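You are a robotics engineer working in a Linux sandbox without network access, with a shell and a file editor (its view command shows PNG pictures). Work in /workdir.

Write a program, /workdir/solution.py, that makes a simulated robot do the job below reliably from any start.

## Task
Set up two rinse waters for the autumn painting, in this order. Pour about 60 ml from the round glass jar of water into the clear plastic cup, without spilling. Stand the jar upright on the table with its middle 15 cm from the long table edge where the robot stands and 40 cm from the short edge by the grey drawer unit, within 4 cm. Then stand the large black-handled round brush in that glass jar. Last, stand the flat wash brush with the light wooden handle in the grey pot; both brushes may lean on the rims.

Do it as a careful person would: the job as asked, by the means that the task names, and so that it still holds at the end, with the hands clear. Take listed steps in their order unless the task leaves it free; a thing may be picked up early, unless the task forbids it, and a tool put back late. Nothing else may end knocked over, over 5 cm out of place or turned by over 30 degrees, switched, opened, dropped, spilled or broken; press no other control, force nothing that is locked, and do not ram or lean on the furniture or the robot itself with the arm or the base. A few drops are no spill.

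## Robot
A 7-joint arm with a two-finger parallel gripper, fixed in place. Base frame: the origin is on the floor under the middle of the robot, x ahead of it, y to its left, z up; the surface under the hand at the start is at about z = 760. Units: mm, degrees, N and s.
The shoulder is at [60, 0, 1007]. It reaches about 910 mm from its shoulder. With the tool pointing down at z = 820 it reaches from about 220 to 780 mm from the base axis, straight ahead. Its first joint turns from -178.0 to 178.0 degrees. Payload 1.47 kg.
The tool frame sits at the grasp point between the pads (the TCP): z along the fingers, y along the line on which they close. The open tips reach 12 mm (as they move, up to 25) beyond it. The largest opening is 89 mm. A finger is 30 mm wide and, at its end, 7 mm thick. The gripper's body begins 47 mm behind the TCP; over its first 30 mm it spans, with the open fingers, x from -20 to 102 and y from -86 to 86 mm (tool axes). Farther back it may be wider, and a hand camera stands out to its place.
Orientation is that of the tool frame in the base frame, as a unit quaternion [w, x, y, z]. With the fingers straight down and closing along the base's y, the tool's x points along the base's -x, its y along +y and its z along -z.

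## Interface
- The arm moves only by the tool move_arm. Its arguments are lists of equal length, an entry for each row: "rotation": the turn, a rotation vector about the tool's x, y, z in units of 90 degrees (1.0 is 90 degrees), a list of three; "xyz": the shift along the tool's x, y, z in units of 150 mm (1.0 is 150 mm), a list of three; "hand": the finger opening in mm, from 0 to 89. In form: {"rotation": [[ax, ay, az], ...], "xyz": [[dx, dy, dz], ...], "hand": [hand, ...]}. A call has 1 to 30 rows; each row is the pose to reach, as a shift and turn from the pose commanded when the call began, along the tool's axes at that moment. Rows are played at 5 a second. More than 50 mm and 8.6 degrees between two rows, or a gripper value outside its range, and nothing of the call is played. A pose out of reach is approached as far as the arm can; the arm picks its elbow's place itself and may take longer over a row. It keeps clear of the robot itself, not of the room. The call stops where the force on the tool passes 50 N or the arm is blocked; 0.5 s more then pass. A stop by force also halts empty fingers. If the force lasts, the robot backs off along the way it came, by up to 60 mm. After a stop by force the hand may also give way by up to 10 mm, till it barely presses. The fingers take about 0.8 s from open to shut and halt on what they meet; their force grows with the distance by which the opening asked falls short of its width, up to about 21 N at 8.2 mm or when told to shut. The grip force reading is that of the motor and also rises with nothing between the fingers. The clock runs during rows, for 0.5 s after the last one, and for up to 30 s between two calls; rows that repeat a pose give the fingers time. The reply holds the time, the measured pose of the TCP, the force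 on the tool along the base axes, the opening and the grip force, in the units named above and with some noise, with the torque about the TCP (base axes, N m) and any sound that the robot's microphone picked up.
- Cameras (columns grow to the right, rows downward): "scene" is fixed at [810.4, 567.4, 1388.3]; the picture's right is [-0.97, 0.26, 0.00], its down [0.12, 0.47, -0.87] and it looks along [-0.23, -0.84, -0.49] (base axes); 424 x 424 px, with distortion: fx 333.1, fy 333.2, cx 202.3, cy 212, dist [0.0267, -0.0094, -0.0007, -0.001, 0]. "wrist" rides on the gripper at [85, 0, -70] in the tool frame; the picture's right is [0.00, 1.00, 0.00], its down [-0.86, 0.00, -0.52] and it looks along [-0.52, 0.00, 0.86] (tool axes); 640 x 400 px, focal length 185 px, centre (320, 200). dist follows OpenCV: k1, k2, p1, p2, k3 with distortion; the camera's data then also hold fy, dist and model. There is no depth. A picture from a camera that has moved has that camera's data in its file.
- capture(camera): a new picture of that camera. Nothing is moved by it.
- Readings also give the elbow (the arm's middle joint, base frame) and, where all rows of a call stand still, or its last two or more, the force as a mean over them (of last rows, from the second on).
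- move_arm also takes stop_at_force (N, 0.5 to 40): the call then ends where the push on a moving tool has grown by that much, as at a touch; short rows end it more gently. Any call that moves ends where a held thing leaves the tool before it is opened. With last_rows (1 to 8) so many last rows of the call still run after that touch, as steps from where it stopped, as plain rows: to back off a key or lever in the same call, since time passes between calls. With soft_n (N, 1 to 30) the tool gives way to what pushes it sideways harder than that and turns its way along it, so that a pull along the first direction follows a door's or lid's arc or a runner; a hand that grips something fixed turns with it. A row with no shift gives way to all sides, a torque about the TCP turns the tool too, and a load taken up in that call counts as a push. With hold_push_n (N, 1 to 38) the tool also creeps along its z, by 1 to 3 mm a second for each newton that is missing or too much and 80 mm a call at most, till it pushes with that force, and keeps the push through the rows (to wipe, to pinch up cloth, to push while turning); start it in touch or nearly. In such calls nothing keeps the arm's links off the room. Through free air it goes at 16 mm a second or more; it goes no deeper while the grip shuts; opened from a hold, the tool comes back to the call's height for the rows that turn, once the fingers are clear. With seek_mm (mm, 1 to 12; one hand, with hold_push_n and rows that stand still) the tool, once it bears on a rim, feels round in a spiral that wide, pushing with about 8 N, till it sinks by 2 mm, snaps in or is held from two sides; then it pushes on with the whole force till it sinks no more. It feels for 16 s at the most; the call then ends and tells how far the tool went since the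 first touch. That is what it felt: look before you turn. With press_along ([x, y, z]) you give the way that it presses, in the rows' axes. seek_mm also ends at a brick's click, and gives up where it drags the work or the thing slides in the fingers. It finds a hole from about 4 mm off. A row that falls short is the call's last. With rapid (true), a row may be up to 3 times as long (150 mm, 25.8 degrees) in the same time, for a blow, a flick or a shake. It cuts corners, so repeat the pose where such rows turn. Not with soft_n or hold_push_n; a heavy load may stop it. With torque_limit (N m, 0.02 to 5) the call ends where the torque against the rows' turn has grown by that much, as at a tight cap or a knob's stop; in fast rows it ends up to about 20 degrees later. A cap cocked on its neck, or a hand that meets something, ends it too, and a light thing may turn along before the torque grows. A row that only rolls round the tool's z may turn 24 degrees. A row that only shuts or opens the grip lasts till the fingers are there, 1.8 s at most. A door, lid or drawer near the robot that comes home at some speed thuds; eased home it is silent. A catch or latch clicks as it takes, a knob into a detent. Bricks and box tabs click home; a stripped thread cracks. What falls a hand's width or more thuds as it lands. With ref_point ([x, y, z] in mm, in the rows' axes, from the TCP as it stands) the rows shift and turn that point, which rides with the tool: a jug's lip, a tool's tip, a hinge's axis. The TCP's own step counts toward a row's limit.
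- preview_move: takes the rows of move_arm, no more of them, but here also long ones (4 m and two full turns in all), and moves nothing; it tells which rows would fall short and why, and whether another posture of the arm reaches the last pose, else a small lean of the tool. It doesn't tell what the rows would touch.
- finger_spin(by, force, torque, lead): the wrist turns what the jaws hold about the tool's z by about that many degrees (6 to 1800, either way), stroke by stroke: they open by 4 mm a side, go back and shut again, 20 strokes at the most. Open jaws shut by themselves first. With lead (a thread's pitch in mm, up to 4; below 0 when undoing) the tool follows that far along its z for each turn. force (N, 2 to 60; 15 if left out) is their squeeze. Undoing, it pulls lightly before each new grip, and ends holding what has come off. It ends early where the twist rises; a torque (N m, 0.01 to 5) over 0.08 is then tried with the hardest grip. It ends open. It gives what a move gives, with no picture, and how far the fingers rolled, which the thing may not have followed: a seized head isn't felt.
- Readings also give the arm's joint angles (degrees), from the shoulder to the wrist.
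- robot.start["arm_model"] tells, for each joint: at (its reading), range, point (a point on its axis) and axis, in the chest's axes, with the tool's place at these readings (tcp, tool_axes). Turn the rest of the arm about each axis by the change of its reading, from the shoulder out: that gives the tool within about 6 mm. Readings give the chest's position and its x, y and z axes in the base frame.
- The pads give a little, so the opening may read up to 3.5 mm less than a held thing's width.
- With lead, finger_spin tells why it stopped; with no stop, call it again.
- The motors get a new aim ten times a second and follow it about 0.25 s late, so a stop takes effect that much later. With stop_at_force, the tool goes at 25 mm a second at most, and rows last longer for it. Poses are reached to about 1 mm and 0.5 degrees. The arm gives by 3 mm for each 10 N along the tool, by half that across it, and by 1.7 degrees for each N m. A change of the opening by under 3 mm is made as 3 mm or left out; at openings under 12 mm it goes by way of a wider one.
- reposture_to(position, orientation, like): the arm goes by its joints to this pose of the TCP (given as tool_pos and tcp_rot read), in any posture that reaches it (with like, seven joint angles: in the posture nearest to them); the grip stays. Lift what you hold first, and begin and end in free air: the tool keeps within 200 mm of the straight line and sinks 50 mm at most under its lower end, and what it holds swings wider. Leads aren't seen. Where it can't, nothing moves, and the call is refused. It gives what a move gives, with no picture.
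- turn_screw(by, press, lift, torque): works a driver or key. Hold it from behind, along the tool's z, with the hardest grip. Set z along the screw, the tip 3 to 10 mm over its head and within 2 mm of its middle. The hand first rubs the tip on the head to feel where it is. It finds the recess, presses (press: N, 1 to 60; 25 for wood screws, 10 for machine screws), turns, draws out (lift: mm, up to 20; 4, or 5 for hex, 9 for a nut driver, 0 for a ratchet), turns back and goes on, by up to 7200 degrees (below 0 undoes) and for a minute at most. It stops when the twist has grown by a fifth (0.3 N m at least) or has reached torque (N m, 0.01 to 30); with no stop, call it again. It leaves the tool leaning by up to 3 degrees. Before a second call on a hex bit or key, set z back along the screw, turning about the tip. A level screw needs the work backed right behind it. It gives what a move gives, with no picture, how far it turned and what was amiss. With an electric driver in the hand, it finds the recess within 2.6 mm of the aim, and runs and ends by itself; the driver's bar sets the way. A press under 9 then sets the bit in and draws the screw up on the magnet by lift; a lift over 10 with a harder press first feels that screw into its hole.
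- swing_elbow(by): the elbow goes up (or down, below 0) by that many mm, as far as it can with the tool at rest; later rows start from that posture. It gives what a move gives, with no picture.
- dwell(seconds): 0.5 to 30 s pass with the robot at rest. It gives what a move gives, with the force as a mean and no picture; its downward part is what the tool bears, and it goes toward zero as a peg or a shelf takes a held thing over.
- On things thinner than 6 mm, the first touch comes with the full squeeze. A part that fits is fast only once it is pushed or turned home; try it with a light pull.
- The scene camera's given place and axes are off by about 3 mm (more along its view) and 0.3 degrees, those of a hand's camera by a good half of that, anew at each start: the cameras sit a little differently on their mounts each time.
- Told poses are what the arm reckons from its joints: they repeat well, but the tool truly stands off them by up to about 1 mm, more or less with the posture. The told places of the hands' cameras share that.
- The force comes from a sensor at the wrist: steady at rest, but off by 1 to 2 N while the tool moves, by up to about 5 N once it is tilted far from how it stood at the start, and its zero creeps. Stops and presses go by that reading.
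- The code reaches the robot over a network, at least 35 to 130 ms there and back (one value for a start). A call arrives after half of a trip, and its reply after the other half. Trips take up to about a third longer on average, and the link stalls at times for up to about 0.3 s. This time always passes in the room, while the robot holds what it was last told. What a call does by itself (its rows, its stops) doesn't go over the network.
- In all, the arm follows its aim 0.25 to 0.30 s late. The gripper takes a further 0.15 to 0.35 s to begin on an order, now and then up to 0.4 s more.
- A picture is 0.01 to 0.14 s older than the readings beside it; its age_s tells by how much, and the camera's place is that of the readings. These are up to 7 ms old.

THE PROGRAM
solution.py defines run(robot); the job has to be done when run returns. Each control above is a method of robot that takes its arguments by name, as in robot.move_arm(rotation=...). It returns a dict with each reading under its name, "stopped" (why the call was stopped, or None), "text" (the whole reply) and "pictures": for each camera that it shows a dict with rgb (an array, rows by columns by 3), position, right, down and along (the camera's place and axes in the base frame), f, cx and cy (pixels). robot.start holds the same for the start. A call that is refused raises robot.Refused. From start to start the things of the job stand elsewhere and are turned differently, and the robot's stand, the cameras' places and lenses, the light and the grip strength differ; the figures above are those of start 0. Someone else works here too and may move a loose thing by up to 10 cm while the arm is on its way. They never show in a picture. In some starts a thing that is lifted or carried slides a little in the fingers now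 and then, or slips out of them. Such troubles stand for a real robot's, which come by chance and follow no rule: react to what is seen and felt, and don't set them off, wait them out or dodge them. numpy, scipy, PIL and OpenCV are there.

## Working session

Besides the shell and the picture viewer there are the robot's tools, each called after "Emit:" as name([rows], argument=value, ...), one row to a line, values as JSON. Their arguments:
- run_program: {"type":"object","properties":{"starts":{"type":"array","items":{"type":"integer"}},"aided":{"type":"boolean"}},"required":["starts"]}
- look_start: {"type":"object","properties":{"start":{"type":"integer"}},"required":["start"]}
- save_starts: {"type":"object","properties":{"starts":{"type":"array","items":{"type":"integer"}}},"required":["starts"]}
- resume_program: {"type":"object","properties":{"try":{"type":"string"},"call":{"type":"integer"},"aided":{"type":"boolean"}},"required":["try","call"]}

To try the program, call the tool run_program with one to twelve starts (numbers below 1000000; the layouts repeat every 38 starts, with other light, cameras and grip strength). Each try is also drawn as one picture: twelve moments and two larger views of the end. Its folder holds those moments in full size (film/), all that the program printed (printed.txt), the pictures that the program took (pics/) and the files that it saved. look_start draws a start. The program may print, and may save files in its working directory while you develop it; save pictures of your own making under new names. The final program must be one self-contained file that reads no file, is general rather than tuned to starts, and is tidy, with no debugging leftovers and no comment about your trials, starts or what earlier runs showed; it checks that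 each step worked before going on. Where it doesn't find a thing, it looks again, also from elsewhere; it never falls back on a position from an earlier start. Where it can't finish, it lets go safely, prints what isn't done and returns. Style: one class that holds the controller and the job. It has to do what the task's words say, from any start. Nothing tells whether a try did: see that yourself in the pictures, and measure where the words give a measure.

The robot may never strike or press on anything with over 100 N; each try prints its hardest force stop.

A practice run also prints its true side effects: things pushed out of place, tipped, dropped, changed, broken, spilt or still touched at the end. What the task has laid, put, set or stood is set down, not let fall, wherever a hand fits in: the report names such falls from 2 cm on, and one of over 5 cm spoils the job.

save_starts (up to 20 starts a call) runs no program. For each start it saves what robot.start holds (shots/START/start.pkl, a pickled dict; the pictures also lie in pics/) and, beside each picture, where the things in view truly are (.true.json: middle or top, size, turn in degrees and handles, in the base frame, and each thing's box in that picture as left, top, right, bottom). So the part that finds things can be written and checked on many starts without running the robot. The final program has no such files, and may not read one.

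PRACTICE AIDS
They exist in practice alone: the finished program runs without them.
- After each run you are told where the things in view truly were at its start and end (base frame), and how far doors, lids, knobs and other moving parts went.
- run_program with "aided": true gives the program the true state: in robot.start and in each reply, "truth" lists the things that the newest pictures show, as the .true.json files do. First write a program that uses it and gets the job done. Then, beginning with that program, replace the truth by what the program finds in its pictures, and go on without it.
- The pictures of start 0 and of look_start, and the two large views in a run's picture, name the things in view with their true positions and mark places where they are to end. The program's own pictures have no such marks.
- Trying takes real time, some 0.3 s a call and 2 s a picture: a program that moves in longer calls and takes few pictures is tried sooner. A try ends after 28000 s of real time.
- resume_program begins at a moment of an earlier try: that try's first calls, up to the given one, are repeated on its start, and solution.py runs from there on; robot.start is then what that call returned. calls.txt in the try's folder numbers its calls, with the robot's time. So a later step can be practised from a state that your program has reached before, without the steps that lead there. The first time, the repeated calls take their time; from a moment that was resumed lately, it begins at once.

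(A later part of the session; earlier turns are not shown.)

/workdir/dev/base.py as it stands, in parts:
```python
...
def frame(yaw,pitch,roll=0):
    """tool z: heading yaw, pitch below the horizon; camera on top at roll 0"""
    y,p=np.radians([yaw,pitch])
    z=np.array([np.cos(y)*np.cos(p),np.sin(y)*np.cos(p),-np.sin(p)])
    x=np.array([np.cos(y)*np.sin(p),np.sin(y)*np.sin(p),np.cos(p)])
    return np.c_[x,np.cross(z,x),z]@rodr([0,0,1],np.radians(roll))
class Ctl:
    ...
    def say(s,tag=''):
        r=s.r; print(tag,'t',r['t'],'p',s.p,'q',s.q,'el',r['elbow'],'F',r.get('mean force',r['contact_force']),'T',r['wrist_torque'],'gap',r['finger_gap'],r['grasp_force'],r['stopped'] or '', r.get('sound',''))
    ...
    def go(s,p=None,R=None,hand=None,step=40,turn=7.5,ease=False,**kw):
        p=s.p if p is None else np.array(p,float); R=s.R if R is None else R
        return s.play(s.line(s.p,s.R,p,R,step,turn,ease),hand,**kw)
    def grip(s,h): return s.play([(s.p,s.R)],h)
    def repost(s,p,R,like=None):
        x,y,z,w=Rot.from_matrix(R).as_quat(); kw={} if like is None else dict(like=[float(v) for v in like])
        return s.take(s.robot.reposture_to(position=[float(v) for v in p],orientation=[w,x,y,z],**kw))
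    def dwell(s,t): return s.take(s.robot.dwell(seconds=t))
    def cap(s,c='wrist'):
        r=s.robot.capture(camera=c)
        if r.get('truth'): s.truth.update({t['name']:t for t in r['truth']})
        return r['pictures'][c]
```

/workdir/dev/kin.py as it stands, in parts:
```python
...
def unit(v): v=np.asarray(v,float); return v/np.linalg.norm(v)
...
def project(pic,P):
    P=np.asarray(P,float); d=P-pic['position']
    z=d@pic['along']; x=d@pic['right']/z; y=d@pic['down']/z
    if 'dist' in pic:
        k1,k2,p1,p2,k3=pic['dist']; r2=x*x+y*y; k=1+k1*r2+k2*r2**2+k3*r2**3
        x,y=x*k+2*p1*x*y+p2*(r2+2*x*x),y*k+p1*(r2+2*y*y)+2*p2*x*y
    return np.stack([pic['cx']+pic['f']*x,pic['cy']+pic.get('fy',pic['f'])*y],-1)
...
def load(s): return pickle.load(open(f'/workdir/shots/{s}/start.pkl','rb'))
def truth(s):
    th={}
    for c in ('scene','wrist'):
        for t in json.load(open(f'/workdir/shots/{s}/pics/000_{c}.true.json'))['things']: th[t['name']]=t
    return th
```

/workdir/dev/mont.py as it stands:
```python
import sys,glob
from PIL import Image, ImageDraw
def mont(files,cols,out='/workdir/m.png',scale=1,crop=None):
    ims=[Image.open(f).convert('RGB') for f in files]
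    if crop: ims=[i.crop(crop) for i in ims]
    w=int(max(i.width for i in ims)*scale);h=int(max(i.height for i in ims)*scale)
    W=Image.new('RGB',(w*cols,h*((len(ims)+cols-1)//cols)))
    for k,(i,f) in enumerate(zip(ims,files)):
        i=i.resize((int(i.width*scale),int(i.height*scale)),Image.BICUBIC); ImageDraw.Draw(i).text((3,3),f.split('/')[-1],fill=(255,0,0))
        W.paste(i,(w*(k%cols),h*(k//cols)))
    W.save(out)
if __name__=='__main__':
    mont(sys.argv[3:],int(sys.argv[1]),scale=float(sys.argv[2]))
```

Emit:
run_program(starts=[21], aided=true)

```text
start 21: the program ran to its end; ended at 118 s after 97 calls; force stops 0; side effects: spilled 10 ml or g; water jar is still touched; something was spilt; picture: runs/005_start21/film.png
truly, at the start (base frame, mm): glass water jar middle [746.0, -211.0, 808.0], turned -21.0 degrees; clear plastic cup middle [392.0, -125.0, 808.0], turned -127.0 degrees; painting table front top [325.0, 180.0, 760.0], turned -90.0 degrees; large round brush middle [517.0, 25.0, 766.0], turned 82.0 degrees; flat wash brush middle [580.0, -550.0, 766.0], turned 86.0 degrees; grey brush pot middle [333.0, -539.0, 820.0], turned 106.0 degrees; autumn painting middle [648.0, 297.0, 898.0], turned -90.0 degrees; easel frame middle [654.0, 284.0, 887.0], turned to 33.2 degrees (shut 33.0, open 60.0); mixing tray middle [682.0, -3.0, 771.0], turned -91.0 degrees; paint palette middle [688.0, -6.0, 771.0], turned -91.0 degrees
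truly, at the end (base frame, mm): glass water jar middle [377.0, -167.0, 914.0], turned 65.0 degrees; clear plastic cup middle [396.0, -116.0, 808.0], turned -127.0 degrees; painting table front top [325.0, 180.0, 760.0], turned -90.0 degrees; large round brush middle [517.0, 25.0, 766.0], turned 82.0 degrees; flat wash brush middle [580.0, -550.0, 766.0], turned 86.0 degrees; grey brush pot middle [333.0, -539.0, 820.0], turned 106.0 degrees; colour swatch panel middle [520.0, -340.0, 762.0], turned -93.0 degrees; mixing tray middle [682.0, -3.0, 771.0], turned -91.0 degrees; paint palette middle [688.0, -6.0, 771.0], turned -91.0 degrees; blue wash dish middle [690.0, -350.0, 781.0], turned -90.0 degrees; rigger brush middle [490.0, -550.0, 763.0], turned 88.0 degrees; fine round brush middle [535.0, -550.0, 763.0], turned 93.0 degrees
truly, parts that move: easel frame turns from 33 (shut) to 60 (open) degrees: 33.2 at the start, 33.2 to 33.2 on the way, 33.2 at the end
sh brush', 'centre': [580.0, -550.0, 766.0], 'size': [210.0, 18.0, 12.0], 'yaw': 86.0, 'tilt': 0, 'foot_top_z': [760.0, 772.0]}, 'grey brush pot': {'name': 'grey brush pot', 'centre': [333.0, -539.0, 820.0], 'size': [102.0, 100.0, 120.0], 'yaw': 106.0, 'tilt': 0, 'foot_top_z': [760.0, 880.0]}, 'autumn painting': {'name': 'autumn painting', 'centre': [648.0, 297.0, 898.0], 'size': [305.0, 224.0, 12.0], 'yaw': -90.0, 'tilt': 33, 'foot_top_z': [831.0, 964.0]}, 'easel frame': {'name': 'easel frame', 'centre': [654.0, 284.0, 887.0], 'handles': [[890.0, 282.0, 1035.0]], 'moves': 'turns', 'axis': [0.0, -1.0, 0.0], 'pivot': [534.0, 290.0, 801.0], 'now': 33.2, 'shut_open': [33.0, 60.0]}, 'mixing tray': {'name': 'mixing tray', 'centre': [682.0, -3.0, 771.0], 'size': [122.0, 220.0, 16.0], 'yaw': -91.0, 'tilt':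 0, 'foot_top_z': [763.0, 779.0]}, 'paint palette': {'name': 'paint palette', 'centre': [688.0, -6.0, 771.0], 'size': [200.0, 309.0, 22.0], 'yaw': -91.0, 'tilt': 0, 'foot_top_z': [760.0, 782.0]}, 'colour swatch panel': {'name': 'colour swatch panel', 'centre': [520.0, -340.0, 762.0], 'size': [150.0, 105.0, 4.0], 'yaw': -93.0, 'tilt': 0, 'foot_top_z': [760.0, 764.0]}, 'blue wash dish': {'name': 'blue wash dish', 'centre': [690.0, -350.0, 781.0], 'size': [88.0, 86.0, 43.0], 'yaw': -90.0, 'tilt': 0, 'foot_top_z': [760.0, 803.0]}, 'yellow wash dish': {'name': 'yellow wash dish', 'centre': [810.0, -350.0, 781.0], 'size': [88.0, 86.0, 43.0], 'yaw': -90.0, 'tilt': 0, 'foot_top_z': [760.0, 803.0]}, 'sponge': {'name': 'sponge', 'centre': [700.0, -480.0, 776.0], 'corners': [[749.0, -458.0, 763.0], [661.0, -443.0, 763.0], [651.0, -502.0, 777.0], [739.0, -517.0, 789.0]], 'top_z': 792.0}, 'masking tape': {'name': 'masking tape', 'centre': [850.0, -490.0, 772.0], 'size': [112.0, 112.0, 25.0], 'yaw': -90.0, 'tilt': 0, 'foot_top_z': [760.0, 785.0]}, 'fine round brush': {'name': 'fine round brush', 'centre': [535.0, -550.0, 763.0], 'size': [190.0, 7.0, 7.0], 'yaw': 93.0, 'tilt': 0, 'foot_top_z': [760.0, 767.0]}, 'rigger brush': {'name': 'rigger brush', 'centre': [490.0, -550.0, 763.0], 'size': [200.0, 7.0, 7.0], 'yaw': 88.0, 'tilt': 0, 'foot_top_z': [760.0, 767.0]}, 'cerulean paint tube': {'name': 'cerulean paint tube', 'centre': [1043.0, -169.0, 768.0], 'size': [31.0, 19.0, 84.0], 'yaw': -170.0, 'tilt': 87, 'foot_top_z': [756.0, 780.0]}, 'lid': {'name': 'lid', 'centre': [1076.0, -192.0, 770.0], 'size': [14.0, 14.0, 11.0], 'yaw': -6.0, 'tilt': 87, 'foot_top_z': [763.0, 778.0]}}
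```

```bash
cd /workdir && head -n -1 runs/005_start21/printed.txt | sed -e 's/ el \[[^]]*\]//' | awk 'NR<15{gsub(/ q \[[^]]*\]/,"")} {print}' | cut -c1-190;  python3 dev/mont.py 4 0.75 $(ls runs/005_start21/pics/*.png | tail -n +3)
```

```text
 t 0.0 p [ 390.    33.9 1098.9] F [0.0, 0.0, 0.0] T [0.0, 0.0, 0.0] gap 88.7 0.1  
 t 3.0 p [ 500.3 -200.3 1099.1] F [-0.1, -0.1, 0.6] T [0.0, 0.02, 0.01] gap 88.7 0.1  
at (0, 0, 30) t 5.5 p [ 499.7 -199.5 1129.4] F [-0.08, 0.26, 0.69] T [-0.05, 0.08, -0.03] gap 88.7 0.1  
back t 7.8 p [ 500.5 -200.4 1099.6] F [-0.13, 0.28, 0.79] T [-0.07, 0.03, -0.03] gap 88.7 0.1  
at (0, 0, -30) t 10.1 p [ 499.9 -200.3 1069.2] F [-0.12, 0.27, 0.79] T [-0.02, 0.06, -0.01] gap 88.7 0.0  
back t 12.4 p [ 500.6 -200.7 1098.8] F [-0.16, 0.31, 0.77] T [-0.02, 0.06, -0.01] gap 88.7 0.0  
at (30, 0, 0) t 14.8 p [ 529.9 -199.8 1098.9] F [-0.15, 0.24, 0.75] T [-0.03, 0.04, -0.02] gap 88.7 0.1  
back t 17.2 p [ 501.1 -200.7 1099.4] F [-0.11, 0.25, 0.81] T [-0.02, 0.05, -0.01] gap 88.7 0.0  
at (-30, 0, 0) t 19.7 p [ 469.9 -200.1 1098.9] F [-0.09, 0.39, 0.77] T [-0.09, 0.06, -0.05] gap 88.7 0.0  
back t 22.0 p [ 500.2 -200.8 1098.9] F [-0.27, 0.39, 0.77] T [-0.06, 0.02, -0.03] gap 88.7 0.1  
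at (0, 30, 0) t 24.4 p [ 500.9 -170.1 1099.4] F [-0.01, 0.28, 0.75] T [-0.02, 0.09, 0.0] gap 88.7 0.1  
back t 26.7 p [ 500.1 -199.9 1099.5] F [-0.11, 0.27, 0.8] T [-0.03, 0.01, -0.02] gap 88.7 0.0  
at (0, 0, 30) t 29.4 p [ 500.1 -200.8 1128.8] F [-0.15, 0.2, 0.78] T [-0.02, 0.05, -0.01] gap 88.7 0.0  
back t 31.7 p [ 499.7 -199.9 1099.4] F [-0.11, 0.31, 0.77] T [-0.02, 0.05, -0.01] gap 88.7 0.1  
pre t 34.3 p [ 638.9 -178.6  897.2] q [  52.4   41.2  -70.   123.8  147.8   27.1 -114.4] F [-0.3, 0.3, 1.0] T [0.02, 0.11, -0.01] gap 88.7 0.2  
pre t 35.8 p [ 696.2 -194.9  861. ] q [  40.1   51.9  -61.1  110.5  147.5   27.8 -107.8] F [-0.5, -0.2, 1.0] T [0.05, 0.1, 0.04] gap 88.7 0.1  
at t 37.2 p [ 745.9 -212.3  831.8] q [  30.8   60.8  -55.7   96.4  147.3   25.4 -104.3] F [-0.7, -0.1, 1.0] T [0.05, 0.09, 0.04] gap 88.7 0.1  
empty t 38.9 p [ 745.8 -212.1  832.2] q [  30.8   60.8  -55.8   96.5  147.4   25.4 -104.4] F [-0.51, -0.09, 1.09] T [0.03, 0.11, 0.02] gap 88.7 0.0  
grip t 40.8 p [ 745.9 -211.6  832.4] q [  30.9   60.7  -55.8   96.5  147.4   25.5 -104.4] F [-0.47, -0.03, 1.22] T [0.04, 0.1, 0.04] gap 82.1 27.4  
   jar [746.0, -213.0, 808.0] 0 {} in tool [-20.9   1.2  12.7]
lift t 43.5 p [ 746.2 -211.7  861.7] q [  31.3   56.7  -56.3   97.6  142.8   24.9 -102.6] F [-0.51, -0.17, -2.18] T [0.04, 0.13, 0.02] gap 82.1 28.0  
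   jar [746.0, -212.0, 837.0] 1 {} in tool [-21.5   0.4  12.2]
lift t 47.1 p [ 746.2 -210.   952.3] q [ 32.5  44.9 -56.1  97.7 123.3  17.7 -91.7] F [-0.54, -0.15, -2.24] T [0.03, 0.11, 0.02] gap 82.1 27.6  
0 t 54.7 p [ 376.  -167.4  937.5] q [   8.5   17.3  -69.9  125.5   52.6  103.1 -152.8] F [0.6, -0.34, -3.79] T [0.06, 0.04, 0.09] gap 82.1 27.3  
   jar [376.0, -166.0, 914.0] 1 {} in tool [-19.7  -0.6  12.8]
th 30 t 59.1 p [ 374.4 -174.   922.8] q [  16.2  -17.6  -58.1  136.8   14.9   64.2 -117.1] F [0.31, 0.05, -3.41] T [0.06, 0.02, 0.01] gap 82.1 27.9  
   jar [370.0, -183.0, 902.0] 30 {} in tool [-19.1  -1.   13. ]
th 50 t 62.7 p [ 374.7 -173.4  913.5] q [  8.6 -21.2 -40.9 142.7  -4.9  55.2 -97.1] F [-0.03, 0.02, -3.26] T [0.07, -0.02, 0.0] gap 82.1 27.4  
   jar [369.0, -189.0, 897.0] 50 {} in tool [-19.2  -0.1  13.4]
th 55 t 65.3 p [ 374.4 -172.8  910.2] q [  7.5 -20.9 -37.4 143.6  -9.4  54.4 -92.3] F [0.02, -0.16, -3.04] T [0.11, -0.03, -0.01] gap 82.1 27.7  
th 55 t 66.9 p [ 374.5 -172.8  910.2] q [  7.5 -20.9 -37.4 143.6  -9.4  54.4 -92.3] F [0.02, -0.14, -3.06] T [0.08, -0.02, -0.01] gap 82.1 27.4  
th 55 t 68.4 p [ 374.5 -172.8  910.2] q [  7.5 -20.9 -37.4 143.6  -9.4  54.4 -92.3] F [0.02, -0.13, -3.1] T [0.14, -0.05, -0.01] gap 82.1 28.4  
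   jar [368.0, -189.0, 895.0] 55 {} in tool [-18.7  -0.5  13.6]
th 60 t 71.0 p [ 375.2 -171.2  907.2] q [  6.7 -20.2 -33.9 144.2 -13.9  53.9 -87.3] F [-0.12, -0.23, -3.27] T [0.14, -0.04, -0.01] gap 82.1 27.3  
th 60 t 72.6 p [ 375.2 -171.2  907.1] q [  6.7 -20.2 -33.9 144.2 -13.9  53.9 -87.3] F [-0.14, -0.26, -3.29] T [0.1, -0.06, -0.01] gap 82.1 27.7  
th 60 t 74.1 p [ 375.2 -171.2  907.1] q [  6.7 -20.2 -33.9 144.2 -13.9  53.9 -87.3] F [-0.13, -0.27, -3.27] T [0.13, -0.07, -0.01] gap 82.1 27.3  
   jar [368.0, -189.0, 894.0] 60 {} in tool [-19.2  -0.6  13.1]
th 63 t 76.7 p [ 375.4 -170.7  909.4] q [  6.1 -20.5 -31.8 144.4 -16.6  54.2 -84.3] F [-0.07, -0.19, -3.25] T [0.08, -0.05, -0.01] gap 82.1 27.9  
th 63 t 78.3 p [ 375.4 -170.7  909.4] q [  6.1 -20.5 -31.8 144.4 -16.6  54.2 -84.3] F [-0.08, -0.19, -3.23] T [0.11, -0.06, -0.01] gap 82.1 27.8  
th 63 t 79.8 p [ 375.4 -170.7  909.4] q [  6.1 -20.5 -31.8 144.4 -16.6  54.2 -84.3] F [-0.06, -0.2, -3.22] T [0.11, -0.05, -0.01] gap 82.1 27.4  
   jar [368.0, -189.0, 897.0] 63 {} in tool [-19.1  -0.7  13.3]
th 66 t 82.4 p [ 376.1 -169.4  911.3] q [  5.6 -20.5 -29.4 144.6 -19.6  54.7 -80.8] F [-0.15, -0.39, -3.14] T [0.14, -0.03, -0.01] gap 82.1 27.4  
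th 66 t 84.0 p [ 376.1 -169.4  911.3] q [  5.6 -20.5 -29.4 144.6 -19.6  54.7 -80.8] F [-0.17, -0.37, -3.11] T [0.17, -0.08, -0.01] gap 82.1 27.4  
th 66 t 85.5 p [ 376.1 -169.4  911.3] q [  5.6 -20.5 -29.4 144.6 -19.7  54.7 -80.8] F [-0.16, -0.38, -3.11] T [0.15, -0.07, -0.01] gap 82.1 28.1  
   jar [369.0, -188.0, 900.0] 66 {} in tool [-18.6  -0.4  13.3]
th 69 t 88.1 p [ 376.4 -168.7  913.6] q [  5.2 -20.1 -27.3 144.3 -22.2  55.7 -77.5] F [-0.32, -0.32, -2.99] T [0.13, -0.12, 0.0] gap 82.1 27.3  
th 69 t 89.7 p [ 376.4 -168.7  913.6] q [  5.2 -20.1 -27.3 144.3 -22.2  55.7 -77.5] F [-0.28, -0.33, -2.96] T [0.12, -0.08, 0.0] gap 82.1 27.3  
th 69 t 91.2 p [ 376.4 -168.7  913.6] q [  5.2 -20.1 -27.3 144.3 -22.2  55.7 -77.5] F [-0.27, -0.34, -2.96] T [0.09, -0.08, 0.01] gap 82.1 27.6  
   jar [369.0, -188.0, 903.0] 69 {} in tool [-18.7  -0.3  13.7]
th 72 t 93.8 p [ 376.5 -166.6  915. ] q [  5.1 -19.9 -25.1 144.3 -24.7  56.8 -74.5] F [-0.25, -0.5, -2.97] T [0.15, -0.07, 0.0] gap 82.1 27.8  
th 72 t 95.3 p [ 376.5 -166.6  915. ] q [  5.1 -19.9 -25.1 144.3 -24.7  56.8 -74.5] F [-0.24, -0.49, -2.91] T [0.12, -0.08, 0.0] gap 82.1 27.2  
th 72 t 96.9 p [ 376.5 -166.6  915. ] q [  5.1 -19.9 -25.1 144.3 -24.7  56.8 -74.5] F [-0.23, -0.5, -2.89] T [0.16, -0.05, -0.01] gap 82.1 27.5  
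   jar [369.0, -186.0, 906.0] 72 {} in tool [-18.4  -0.4  13.2]
th 75 t 99.7 p [ 376.4 -166.7  916.4] q [  4.8 -19.7 -23.5 144.3 -27.1  57.4 -71.8] F [-0.09, -0.53, -2.72] T [0.16, -0.07, -0.01] gap 82.1 27.5  
th 75 t 101.3 p [ 376.4 -166.7  916.4] q [  4.8 -19.7 -23.5 144.3 -27.1  57.4 -71.8] F [-0.09, -0.54, -2.69] T [0.14, -0.06, -0.01] gap 82.1 27.0  
th 75 t 102.8 p [ 376.4 -166.7  916.4] q [  4.8 -19.7 -23.5 144.3 -27.1  57.4 -71.8] F [-0.12, -0.56, -2.7] T [0.16, -0.04, -0.01] gap 82.1 27.4  
   jar [369.0, -187.0, 908.0] 74 {} in tool [-18.7  -0.   13.7]
th 78 t 105.4 p [ 377.9 -164.9  919. ] q [  4.9 -19.1 -21.5 143.9 -29.1  58.9 -69. ] F [-0.33, -0.76, -2.71] T [0.17, -0.08, -0.01] gap 82.1 27.0  
th 78 t 107.0 p [ 377.9 -164.9  919. ] q [  4.9 -19.1 -21.5 143.9 -29.1  58.9 -69. ] F [-0.35, -0.77, -2.66] T [0.18, -0.08, -0.01] gap 82.1 27.4  
th 78 t 108.5 p [ 377.9 -164.9  919. ] q [  4.9 -19.1 -21.5 143.9 -29.1  58.9 -69. ] F [-0.3, -0.77, -2.67] T [0.19, -0.08, -0.01] gap 82.1 27.1  
   jar [370.0, -185.0, 912.0] 77 {} in tool [-18.4  -0.5  13.3]
th 50 t 112.7 p [ 374.1 -173.3  912.9] q [  8.2 -20.9 -40.5 142.6  -4.5  55.4 -97.8] F [0.21, -0.12, -2.65] T [0.06, -0.03, -0.01] gap 82.1 27.0  
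   jar [368.0, -189.0, 897.0] 50 {} in tool [-19.3  -0.4  12.8]
th 0 t 118.3 p [ 376.8 -168.   938.3] q [   8.    17.2  -69.2  125.1   52.4  102.9 -152.1] F [0.61, -0.6, -3.19] T [0.11, 0.03, 0.09] gap 82.1 27.7  
   jar [377.0, -167.0, 914.0] 1 {} in tool [-20.5  -0.1  13. ]
```

View /workdir/m.png

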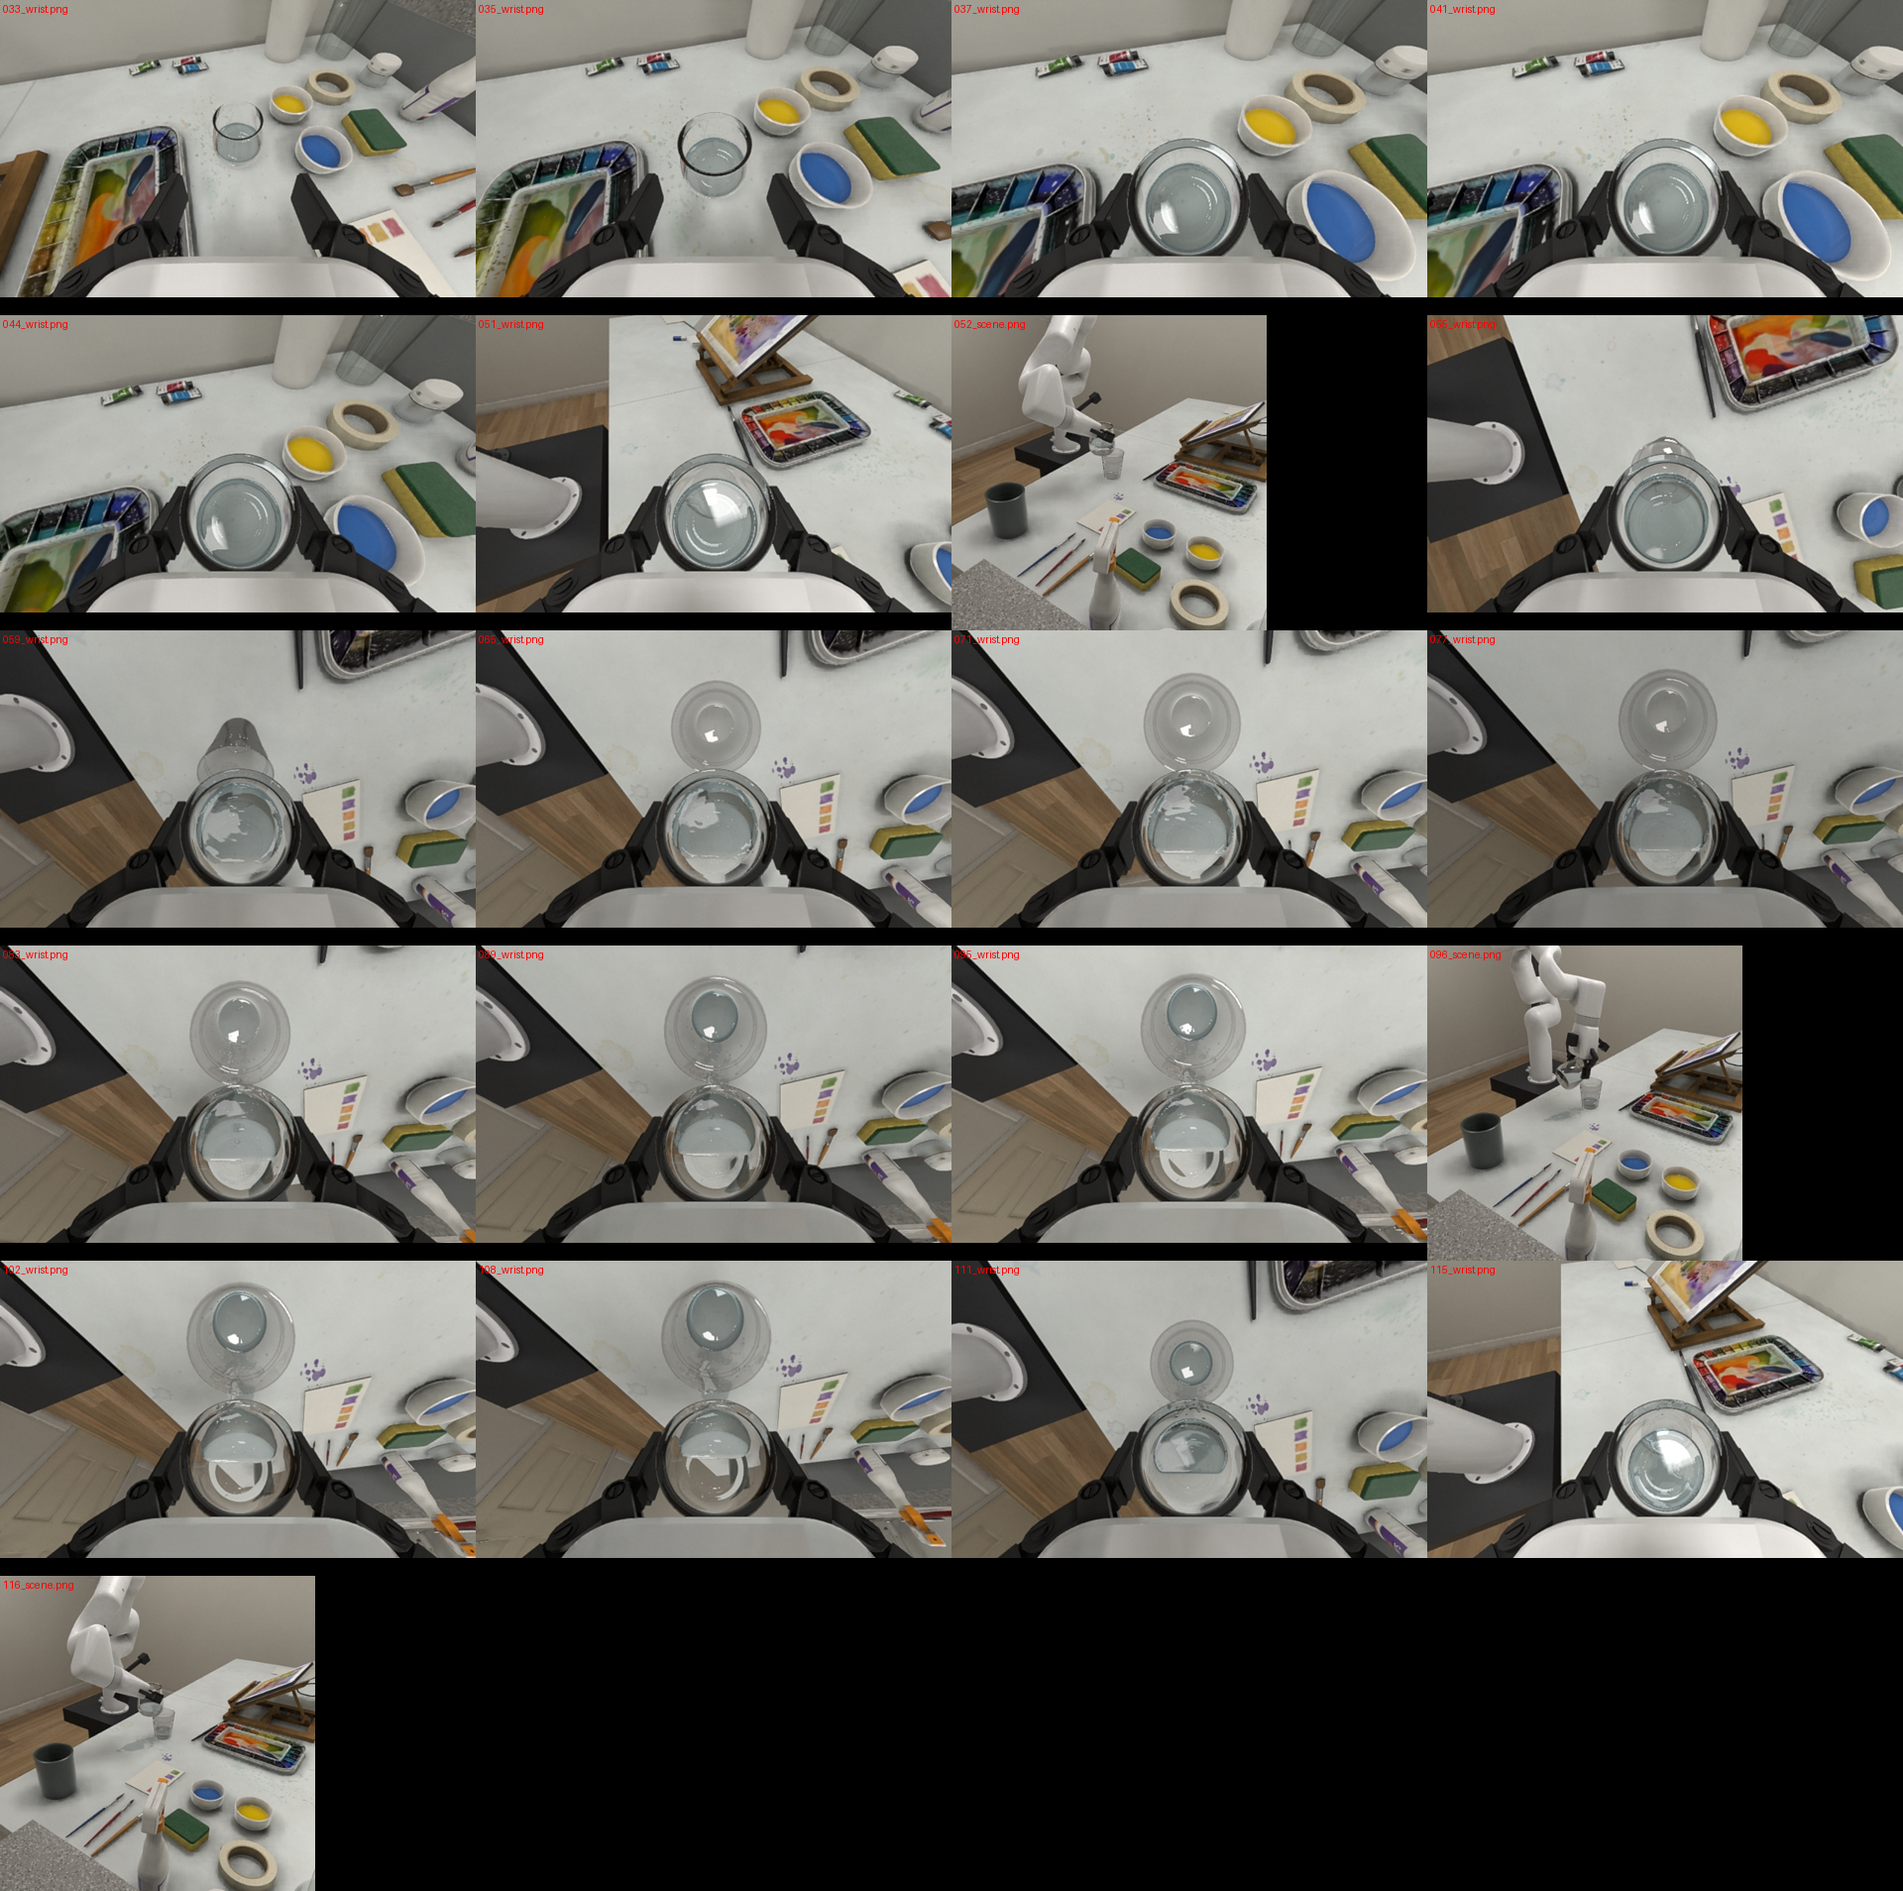

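```bash
cd /workdir && python3 -c "
import sys; sys.path.insert(0,'dev')
from mont import mont
d='runs/005_start21/pics/'
mont([d+n+'_wrist.png' for n in ['035','041','083','089','102','108']],3,scale=2,crop=(180,20,470,360))
mont([d+n+'_scene.png' for n in ['052','096','116']],3,scale=4,crop=(110,90,260,260),out='m2.png')
"
```

```text
(no output)
```

View /workdir/m.png

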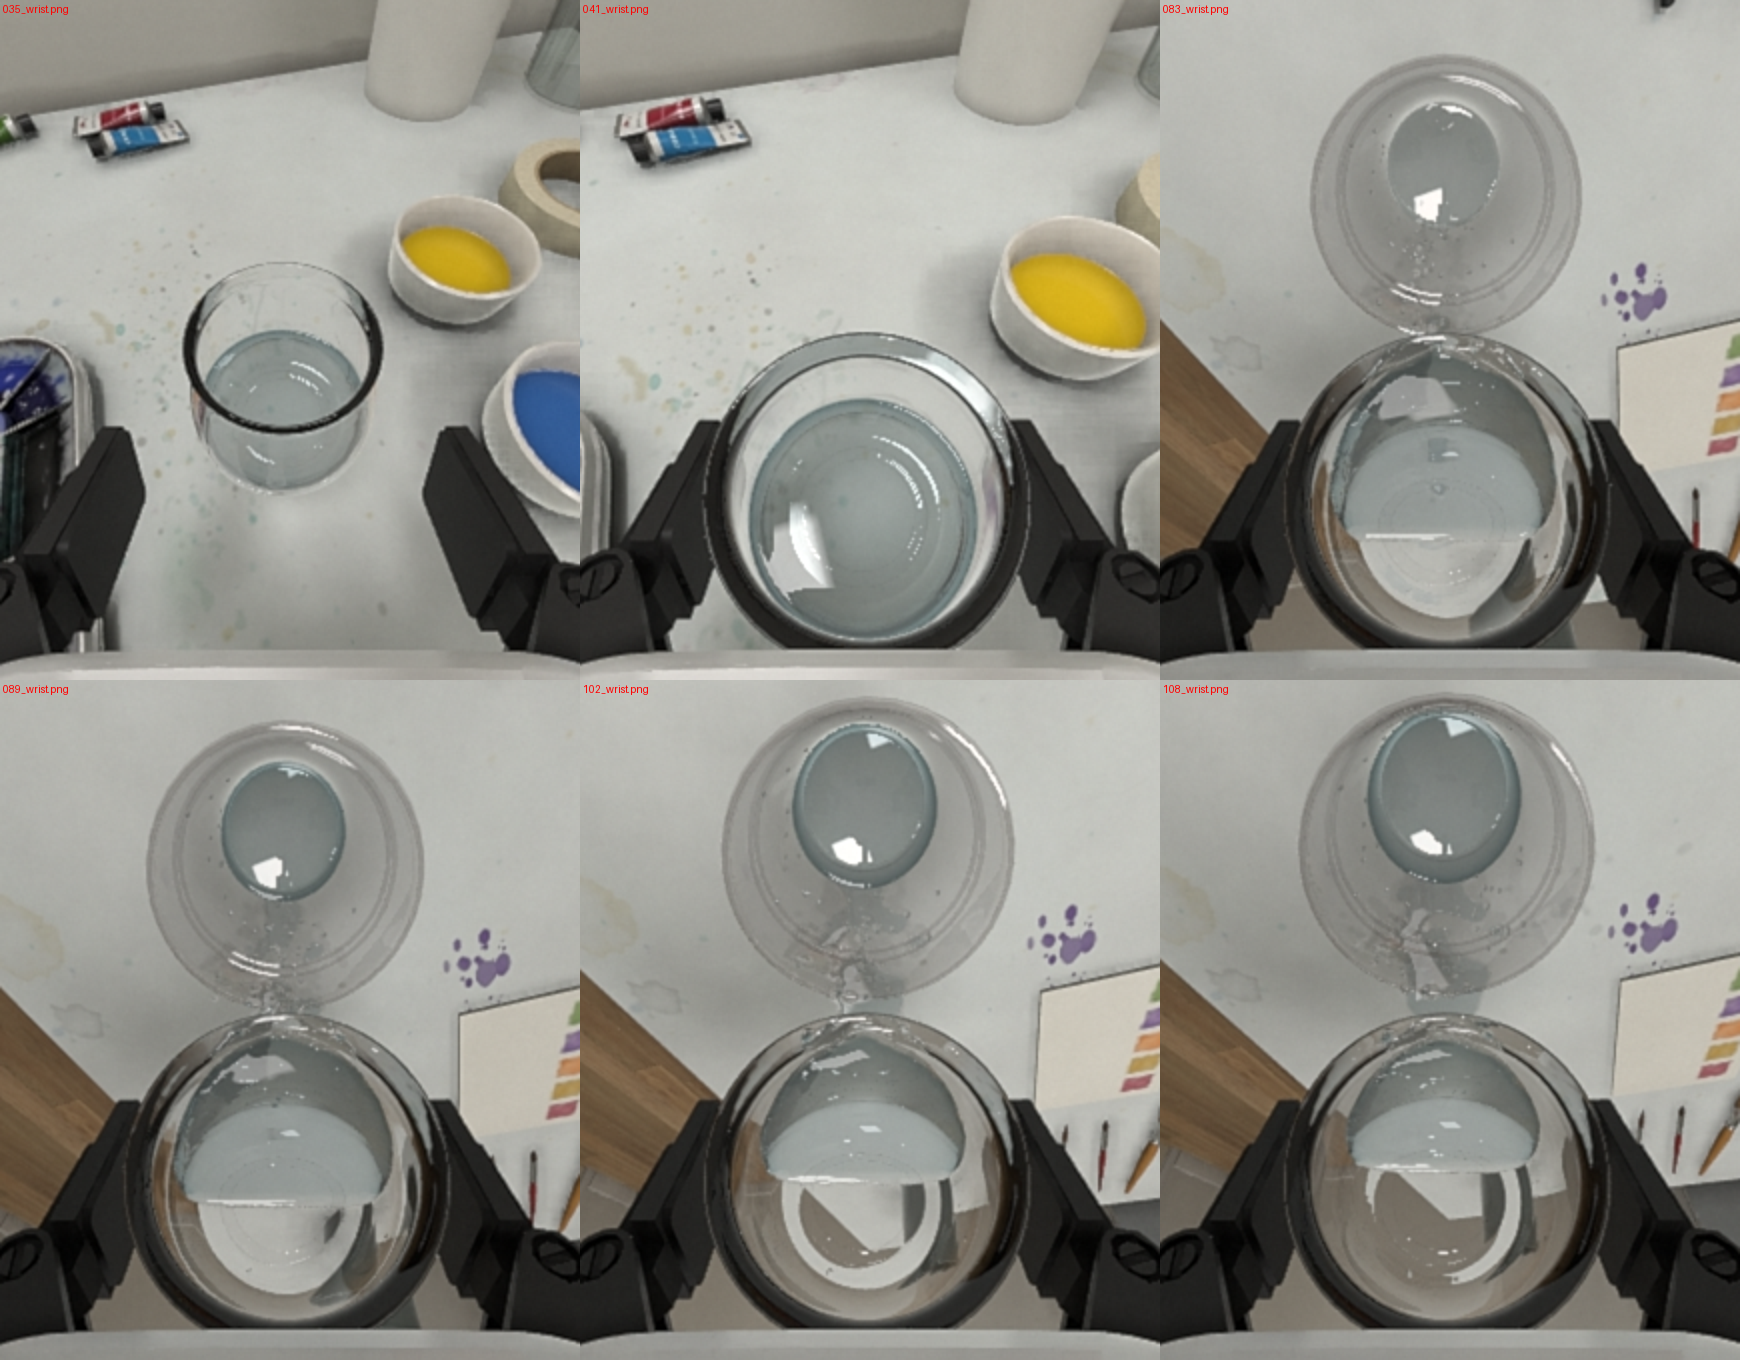

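View /workdir/m2.png

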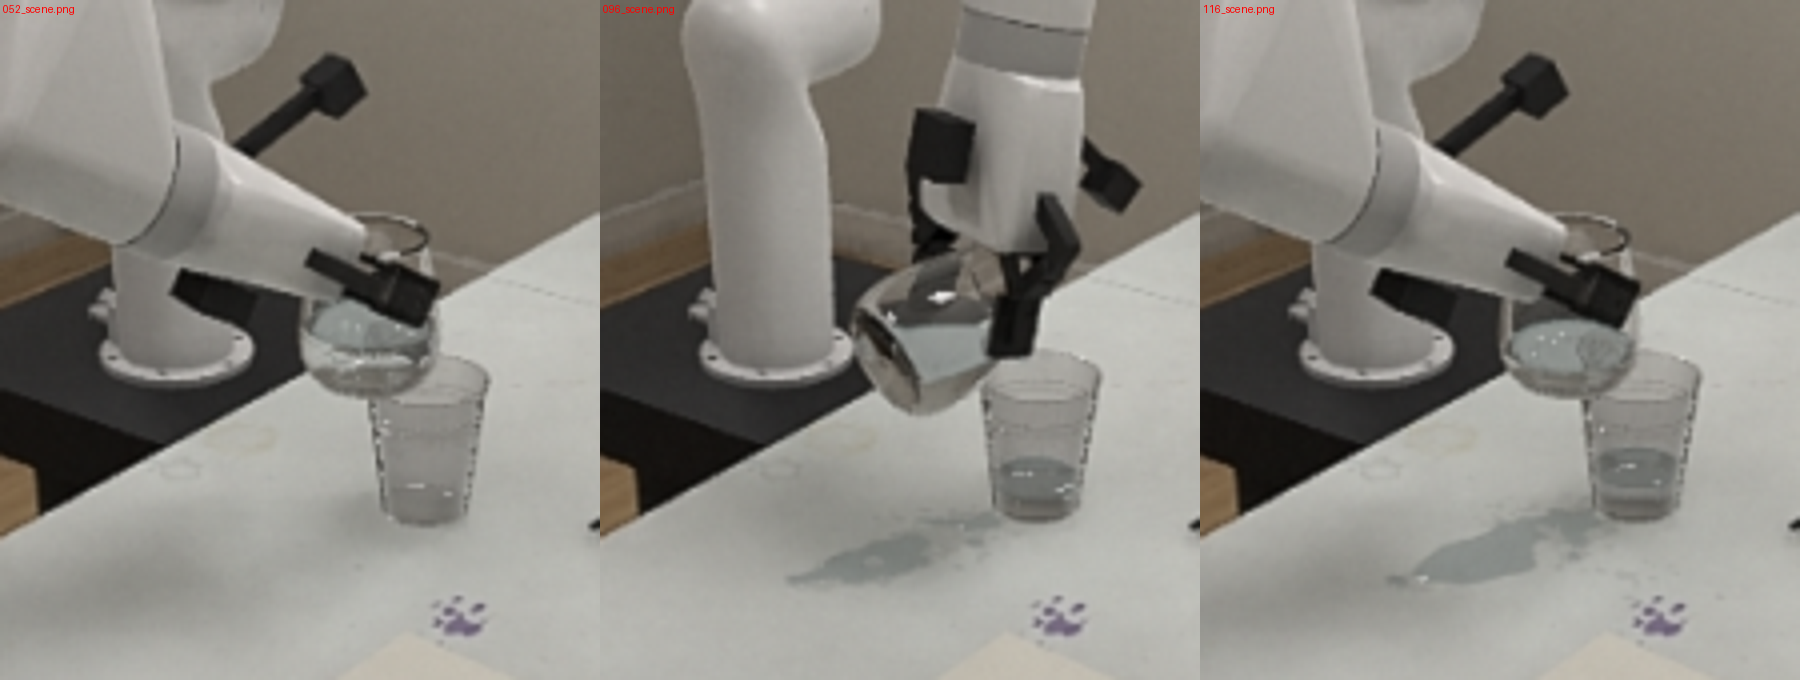

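```bash
cd /workdir && cat > solution.py <<'EOF'
import sys; sys.path.insert(0,'/workdir/dev')
from base import *
def run(robot):
    c=Ctl(robot); c.say()
    J=np.array(c.truth['glass water jar']['centre']); C=np.array(c.truth['clear plastic cup']['centre'])
    c.repost([500,-200,1100],frame(0,60),like=[-30,-10,0,100,0,60,0]); c.say()
    yaw=np.degrees(np.arctan2(J[1],J[0]-60)); R=frame(yaw,30); G=np.array([J[0],J[1],760+78])
    c.go(G-R[:,2]*130,R); c.say('pre')
    c.go(G,R,step=15); c.say('at'); c.cap(); c.grip(0); c.say('grip'); c.cap()
    c.go(G+[0,0,120],R,step=20,ease=True); c.dwell(1); c.say('lift'); 
    # show the jar and the hand to the scene camera
    for p,y in [((560,-560,1080),-45),((640,-560,1080),-20)]:
        c.go(p,frame(y,30),step=30,turn=5,ease=True); c.say(); c.cap('scene'); print(c.truth['glass water jar'])
    c.go((560,-200,980),frame(0,30),step=30,turn=5,ease=True); c.say()
    c.go((560,-200,845),step=20,ease=True); c.go((560,-200,835),step=3,stop_at_force=2); c.say('down'); c.grip(89)
    c.go(c.p-c.R[:,2]*120); c.say(); c.cap(); print(c.truth['glass water jar'])
    c.go((500,-300,1000),frame(40,30)); c.say()
    c.go(None,frame(40,15,80),hand=20); c.say()
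    for p,y in [((480,-290,890),60),((470,-290,860),60),((400,-270,860),95),((330,-270,880),80)]:
        c.go(p,frame(y,15,80)); c.say(); c.cap()
    print(c.truth['glass water jar'],c.truth['clear plastic cup'])
EOF
```

```text
(no output)
```

Emit:
run_program(starts=[21], aided=true)

```text
start 21: the program ran to its end; ended at 43 s after 28 calls; force stops 0; side effects: none; picture: runs/006_start21/film.png
truly, at the start (base frame, mm): glass water jar middle [746.0, -211.0, 808.0], turned -21.0 degrees; clear plastic cup middle [392.0, -125.0, 808.0], turned -127.0 degrees; painting table front top [325.0, 180.0, 760.0], turned -90.0 degrees; large round brush middle [517.0, 25.0, 766.0], turned 82.0 degrees; flat wash brush middle [580.0, -550.0, 766.0], turned 86.0 degrees; grey brush pot middle [333.0, -539.0, 820.0], turned 106.0 degrees; autumn painting middle [648.0, 297.0, 898.0], turned -90.0 degrees; easel frame middle [654.0, 284.0, 887.0], turned to 33.2 degrees (shut 33.0, open 60.0); mixing tray middle [682.0, -3.0, 771.0], turned -91.0 degrees; paint palette middle [688.0, -6.0, 771.0], turned -91.0 degrees
truly, at the end (base frame, mm): glass water jar middle [561.0, -200.0, 808.0], turned -4.0 degrees; clear plastic cup middle [392.0, -125.0, 808.0], turned -127.0 degrees; painting table front top [325.0, 180.0, 760.0], turned -90.0 degrees; large round brush middle [517.0, 25.0, 766.0], turned 82.0 degrees; flat wash brush middle [580.0, -550.0, 766.0], turned 86.0 degrees; grey brush pot middle [333.0, -539.0, 820.0], turned 106.0 degrees; colour swatch panel middle [520.0, -340.0, 762.0], turned -93.0 degrees; rigger brush middle [490.0, -550.0, 763.0], turned 88.0 degrees; fine round brush middle [535.0, -550.0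, 763.0], turned 93.0 degrees; blue wash dish middle [690.0, -350.0, 781.0], turned -90.0 degrees; sponge middle [700.0, -480.0, 776.0]
truly, parts that move: easel frame turns from 33 (shut) to 60 (open) degrees: 33.2 at the start, 33.2 to 33.2 on the way, 33.2 at the end; water spray bottle trigger turns from 0 (shut) to 20 (open) degrees: -0 at the start, -0 to -0 on the way, -0 at the end; dial turns from 0 (shut) to 355 (open) degrees: 0 at the start, 0 to 0 on the way, 0 at the end
49.0], 'size': [88.0, 86.0, 96.0], 'yaw': -49.0, 'tilt': 0, 'foot_top_z': [1001.0, 1097.0]}
 t 21.7 p [ 639.9 -560.7 1079.8] q [-17.2  48.8 -55.3  67.9  96.1  49.1 -74. ] el [277.0, -112.1, 1176.9] F [-0.4, -0.2, -2.1] T [0.06, 0.13, 0.04] gap 80.8 28.0  
{'name': 'glass water jar', 'centre': [641.0, -561.0, 1050.0], 'size': [88.0, 86.0, 96.0], 'yaw': -25.0, 'tilt': 1, 'foot_top_z': [1002.0, 1099.0]}
 t 26.3 p [ 559.9 -199.3  979.1] q [  29.1   -8.   -51.1  134.6  111.6   16.4 -129.3] el [73.0, -40.1, 1302.0] F [-0.2, 0.1, -2.1] T [0.0, 0.15, -0.01] gap 80.8 27.5  
down t 30.8 p [ 560.1 -199.7  836.9] q [  25.3   22.7  -53.5  138.   135.4   47.  -142.2] el [206.9, 23.0, 1264.9] F [-0.2, 0.0, -2.3] T [0.0, 0.14, 0.0] gap 80.8 27.4 stopped in row 4: the force on the tool changed by as much as was asked; the commanded pose now lies on the row's line, as far along as the tool got 
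 t 33.5 p [ 455.4 -200.1  896.6] q [  24.5  -19.1  -59.4  152.   121.8   21.9 -156.4] el [15.0, -69.9, 1293.1] F [-0.2, -0.4, 0.8] T [0.02, 0.1, 0.04] gap 88.7 0.0  
{'name': 'glass water jar', 'centre': [561.0, -200.0, 808.0], 'size': [88.0, 86.0, 96.0], 'yaw': -4.0, 'tilt': 0, 'foot_top_z': [760.0, 856.0]}
 t 35.4 p [ 500.2 -299.5  998.9] q [  67.3  -28.4 -113.3  111.2   39.3   62.4 -109.6] el [44.0, -164.1, 1255.1] F [0.7, 0.2, -0.1] T [-0.01, 0.04, 0.03] gap 88.7 0.0  
 t 38.1 p [ 500.2 -300.1 1000.2] q [  73.1  -29.4 -124.5  111.7   55.5   70.4  -42.8] el [52.1, -175.0, 1248.1] F [0.5, -0.3, 0.3] T [-0.02, 0.07, 0.07] gap 19.6 0.1  
 t 39.3 p [ 480.5 -290.4  888.6] q [  85.6  -51.3 -134.1   96.2   32.8   81.   -46.7] el [78.0, -254.0, 1162.2] F [0.6, -0.8, -0.5] T [0.08, 0.03, 0.13] gap 19.6 0.1  
 t 40.1 p [ 471.  -289.7  861.3] q [  85.1  -54.  -135.    96.9   31.    79.8  -48.9] el [75.0, -260.9, 1149.0] F [0.7, -0.3, -0.5] T [0.07, 0.01, 0.11] gap 19.6 0.1  
 t 41.9 p [ 399.2 -270.8  859.3] q [  96.1  -64.2 -136.5   74.     9.   112.9  -52.7] el [125.9, -275.2, 1099.9] F [0.9, -1.2, -1.4] T [0.25, 0.08, 0.1] gap 19.6 0.1  
 t 43.1 p [ 330.2 -270.1  880.2] q [  78.5  -48.7 -137.1   98.1   16.7  102.5  -57.5] el [45.9, -248.2, 1172.1] F [0.9, -0.9, -0.8] T [0.15, 0.03, 0.14] gap 19.6 0.0  
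{'name': 'glass water jar', 'centre': [561.0, -200.0, 808.0], 'size': [88.0, 86.0, 96.0], 'yaw': -4.0, 'tilt': 0, 'foot_top_z': [760.0, 856.0]} {'name': 'clear plastic cup', 'centre': [392.0, -125.0, 808.0], 'size': [81.0, 79.0, 96.0], 'yaw': -127.0, 'tilt': 0, 'foot_top_z': [760.0, 856.0]}
```

```bash
cd /workdir && cat >> dev/kin.py <<'EOF'
def loadpic(f):
    d=json.load(open(f.replace('.png','.json'))); d={k:(np.array(v) if isinstance(v,list) else v) for k,v in d.items()}
    d['rgb']=cv2.imread(f)[...,::-1].copy(); return d
def virtual(pic,target,half,n=500,up=(0,0,1)):
    """perspective view from the camera centre on a vertical plane through target; returns image; axes in mm"""
    t=np.array(target,float); d=t-pic['position']; d[2]=0; d=unit(d); r=np.cross(d,[0,0,1])
    g=(np.arange(n)+.5-n/2)*2*half/n
    P=t+g[None,:,None]*r-g[:,None,None]*np.array([0,0,1.])
    uv=project(pic,P).astype(np.float32)-.5
    return cv2.remap(pic['rgb'],uv[...,0],uv[...,1],cv2.INTER_CUBIC)
EOF
ls runs/006_start21/pics/*.png; python3 dev/mont.py 3 1 $(ls runs/006_start21/pics/*.png | tail -n +3)
```

```text
runs/006_start21/pics/000_scene.png
runs/006_start21/pics/000_wrist.png
runs/006_start21/pics/005_wrist.png
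runs/006_start21/pics/007_wrist.png
runs/006_start21/pics/013_scene.png
runs/006_start21/pics/015_scene.png
runs/006_start21/pics/022_wrist.png
runs/006_start21/pics/027_wrist.png
runs/006_start21/pics/029_wrist.png
runs/006_start21/pics/032_wrist.png
runs/006_start21/pics/034_wrist.png
```

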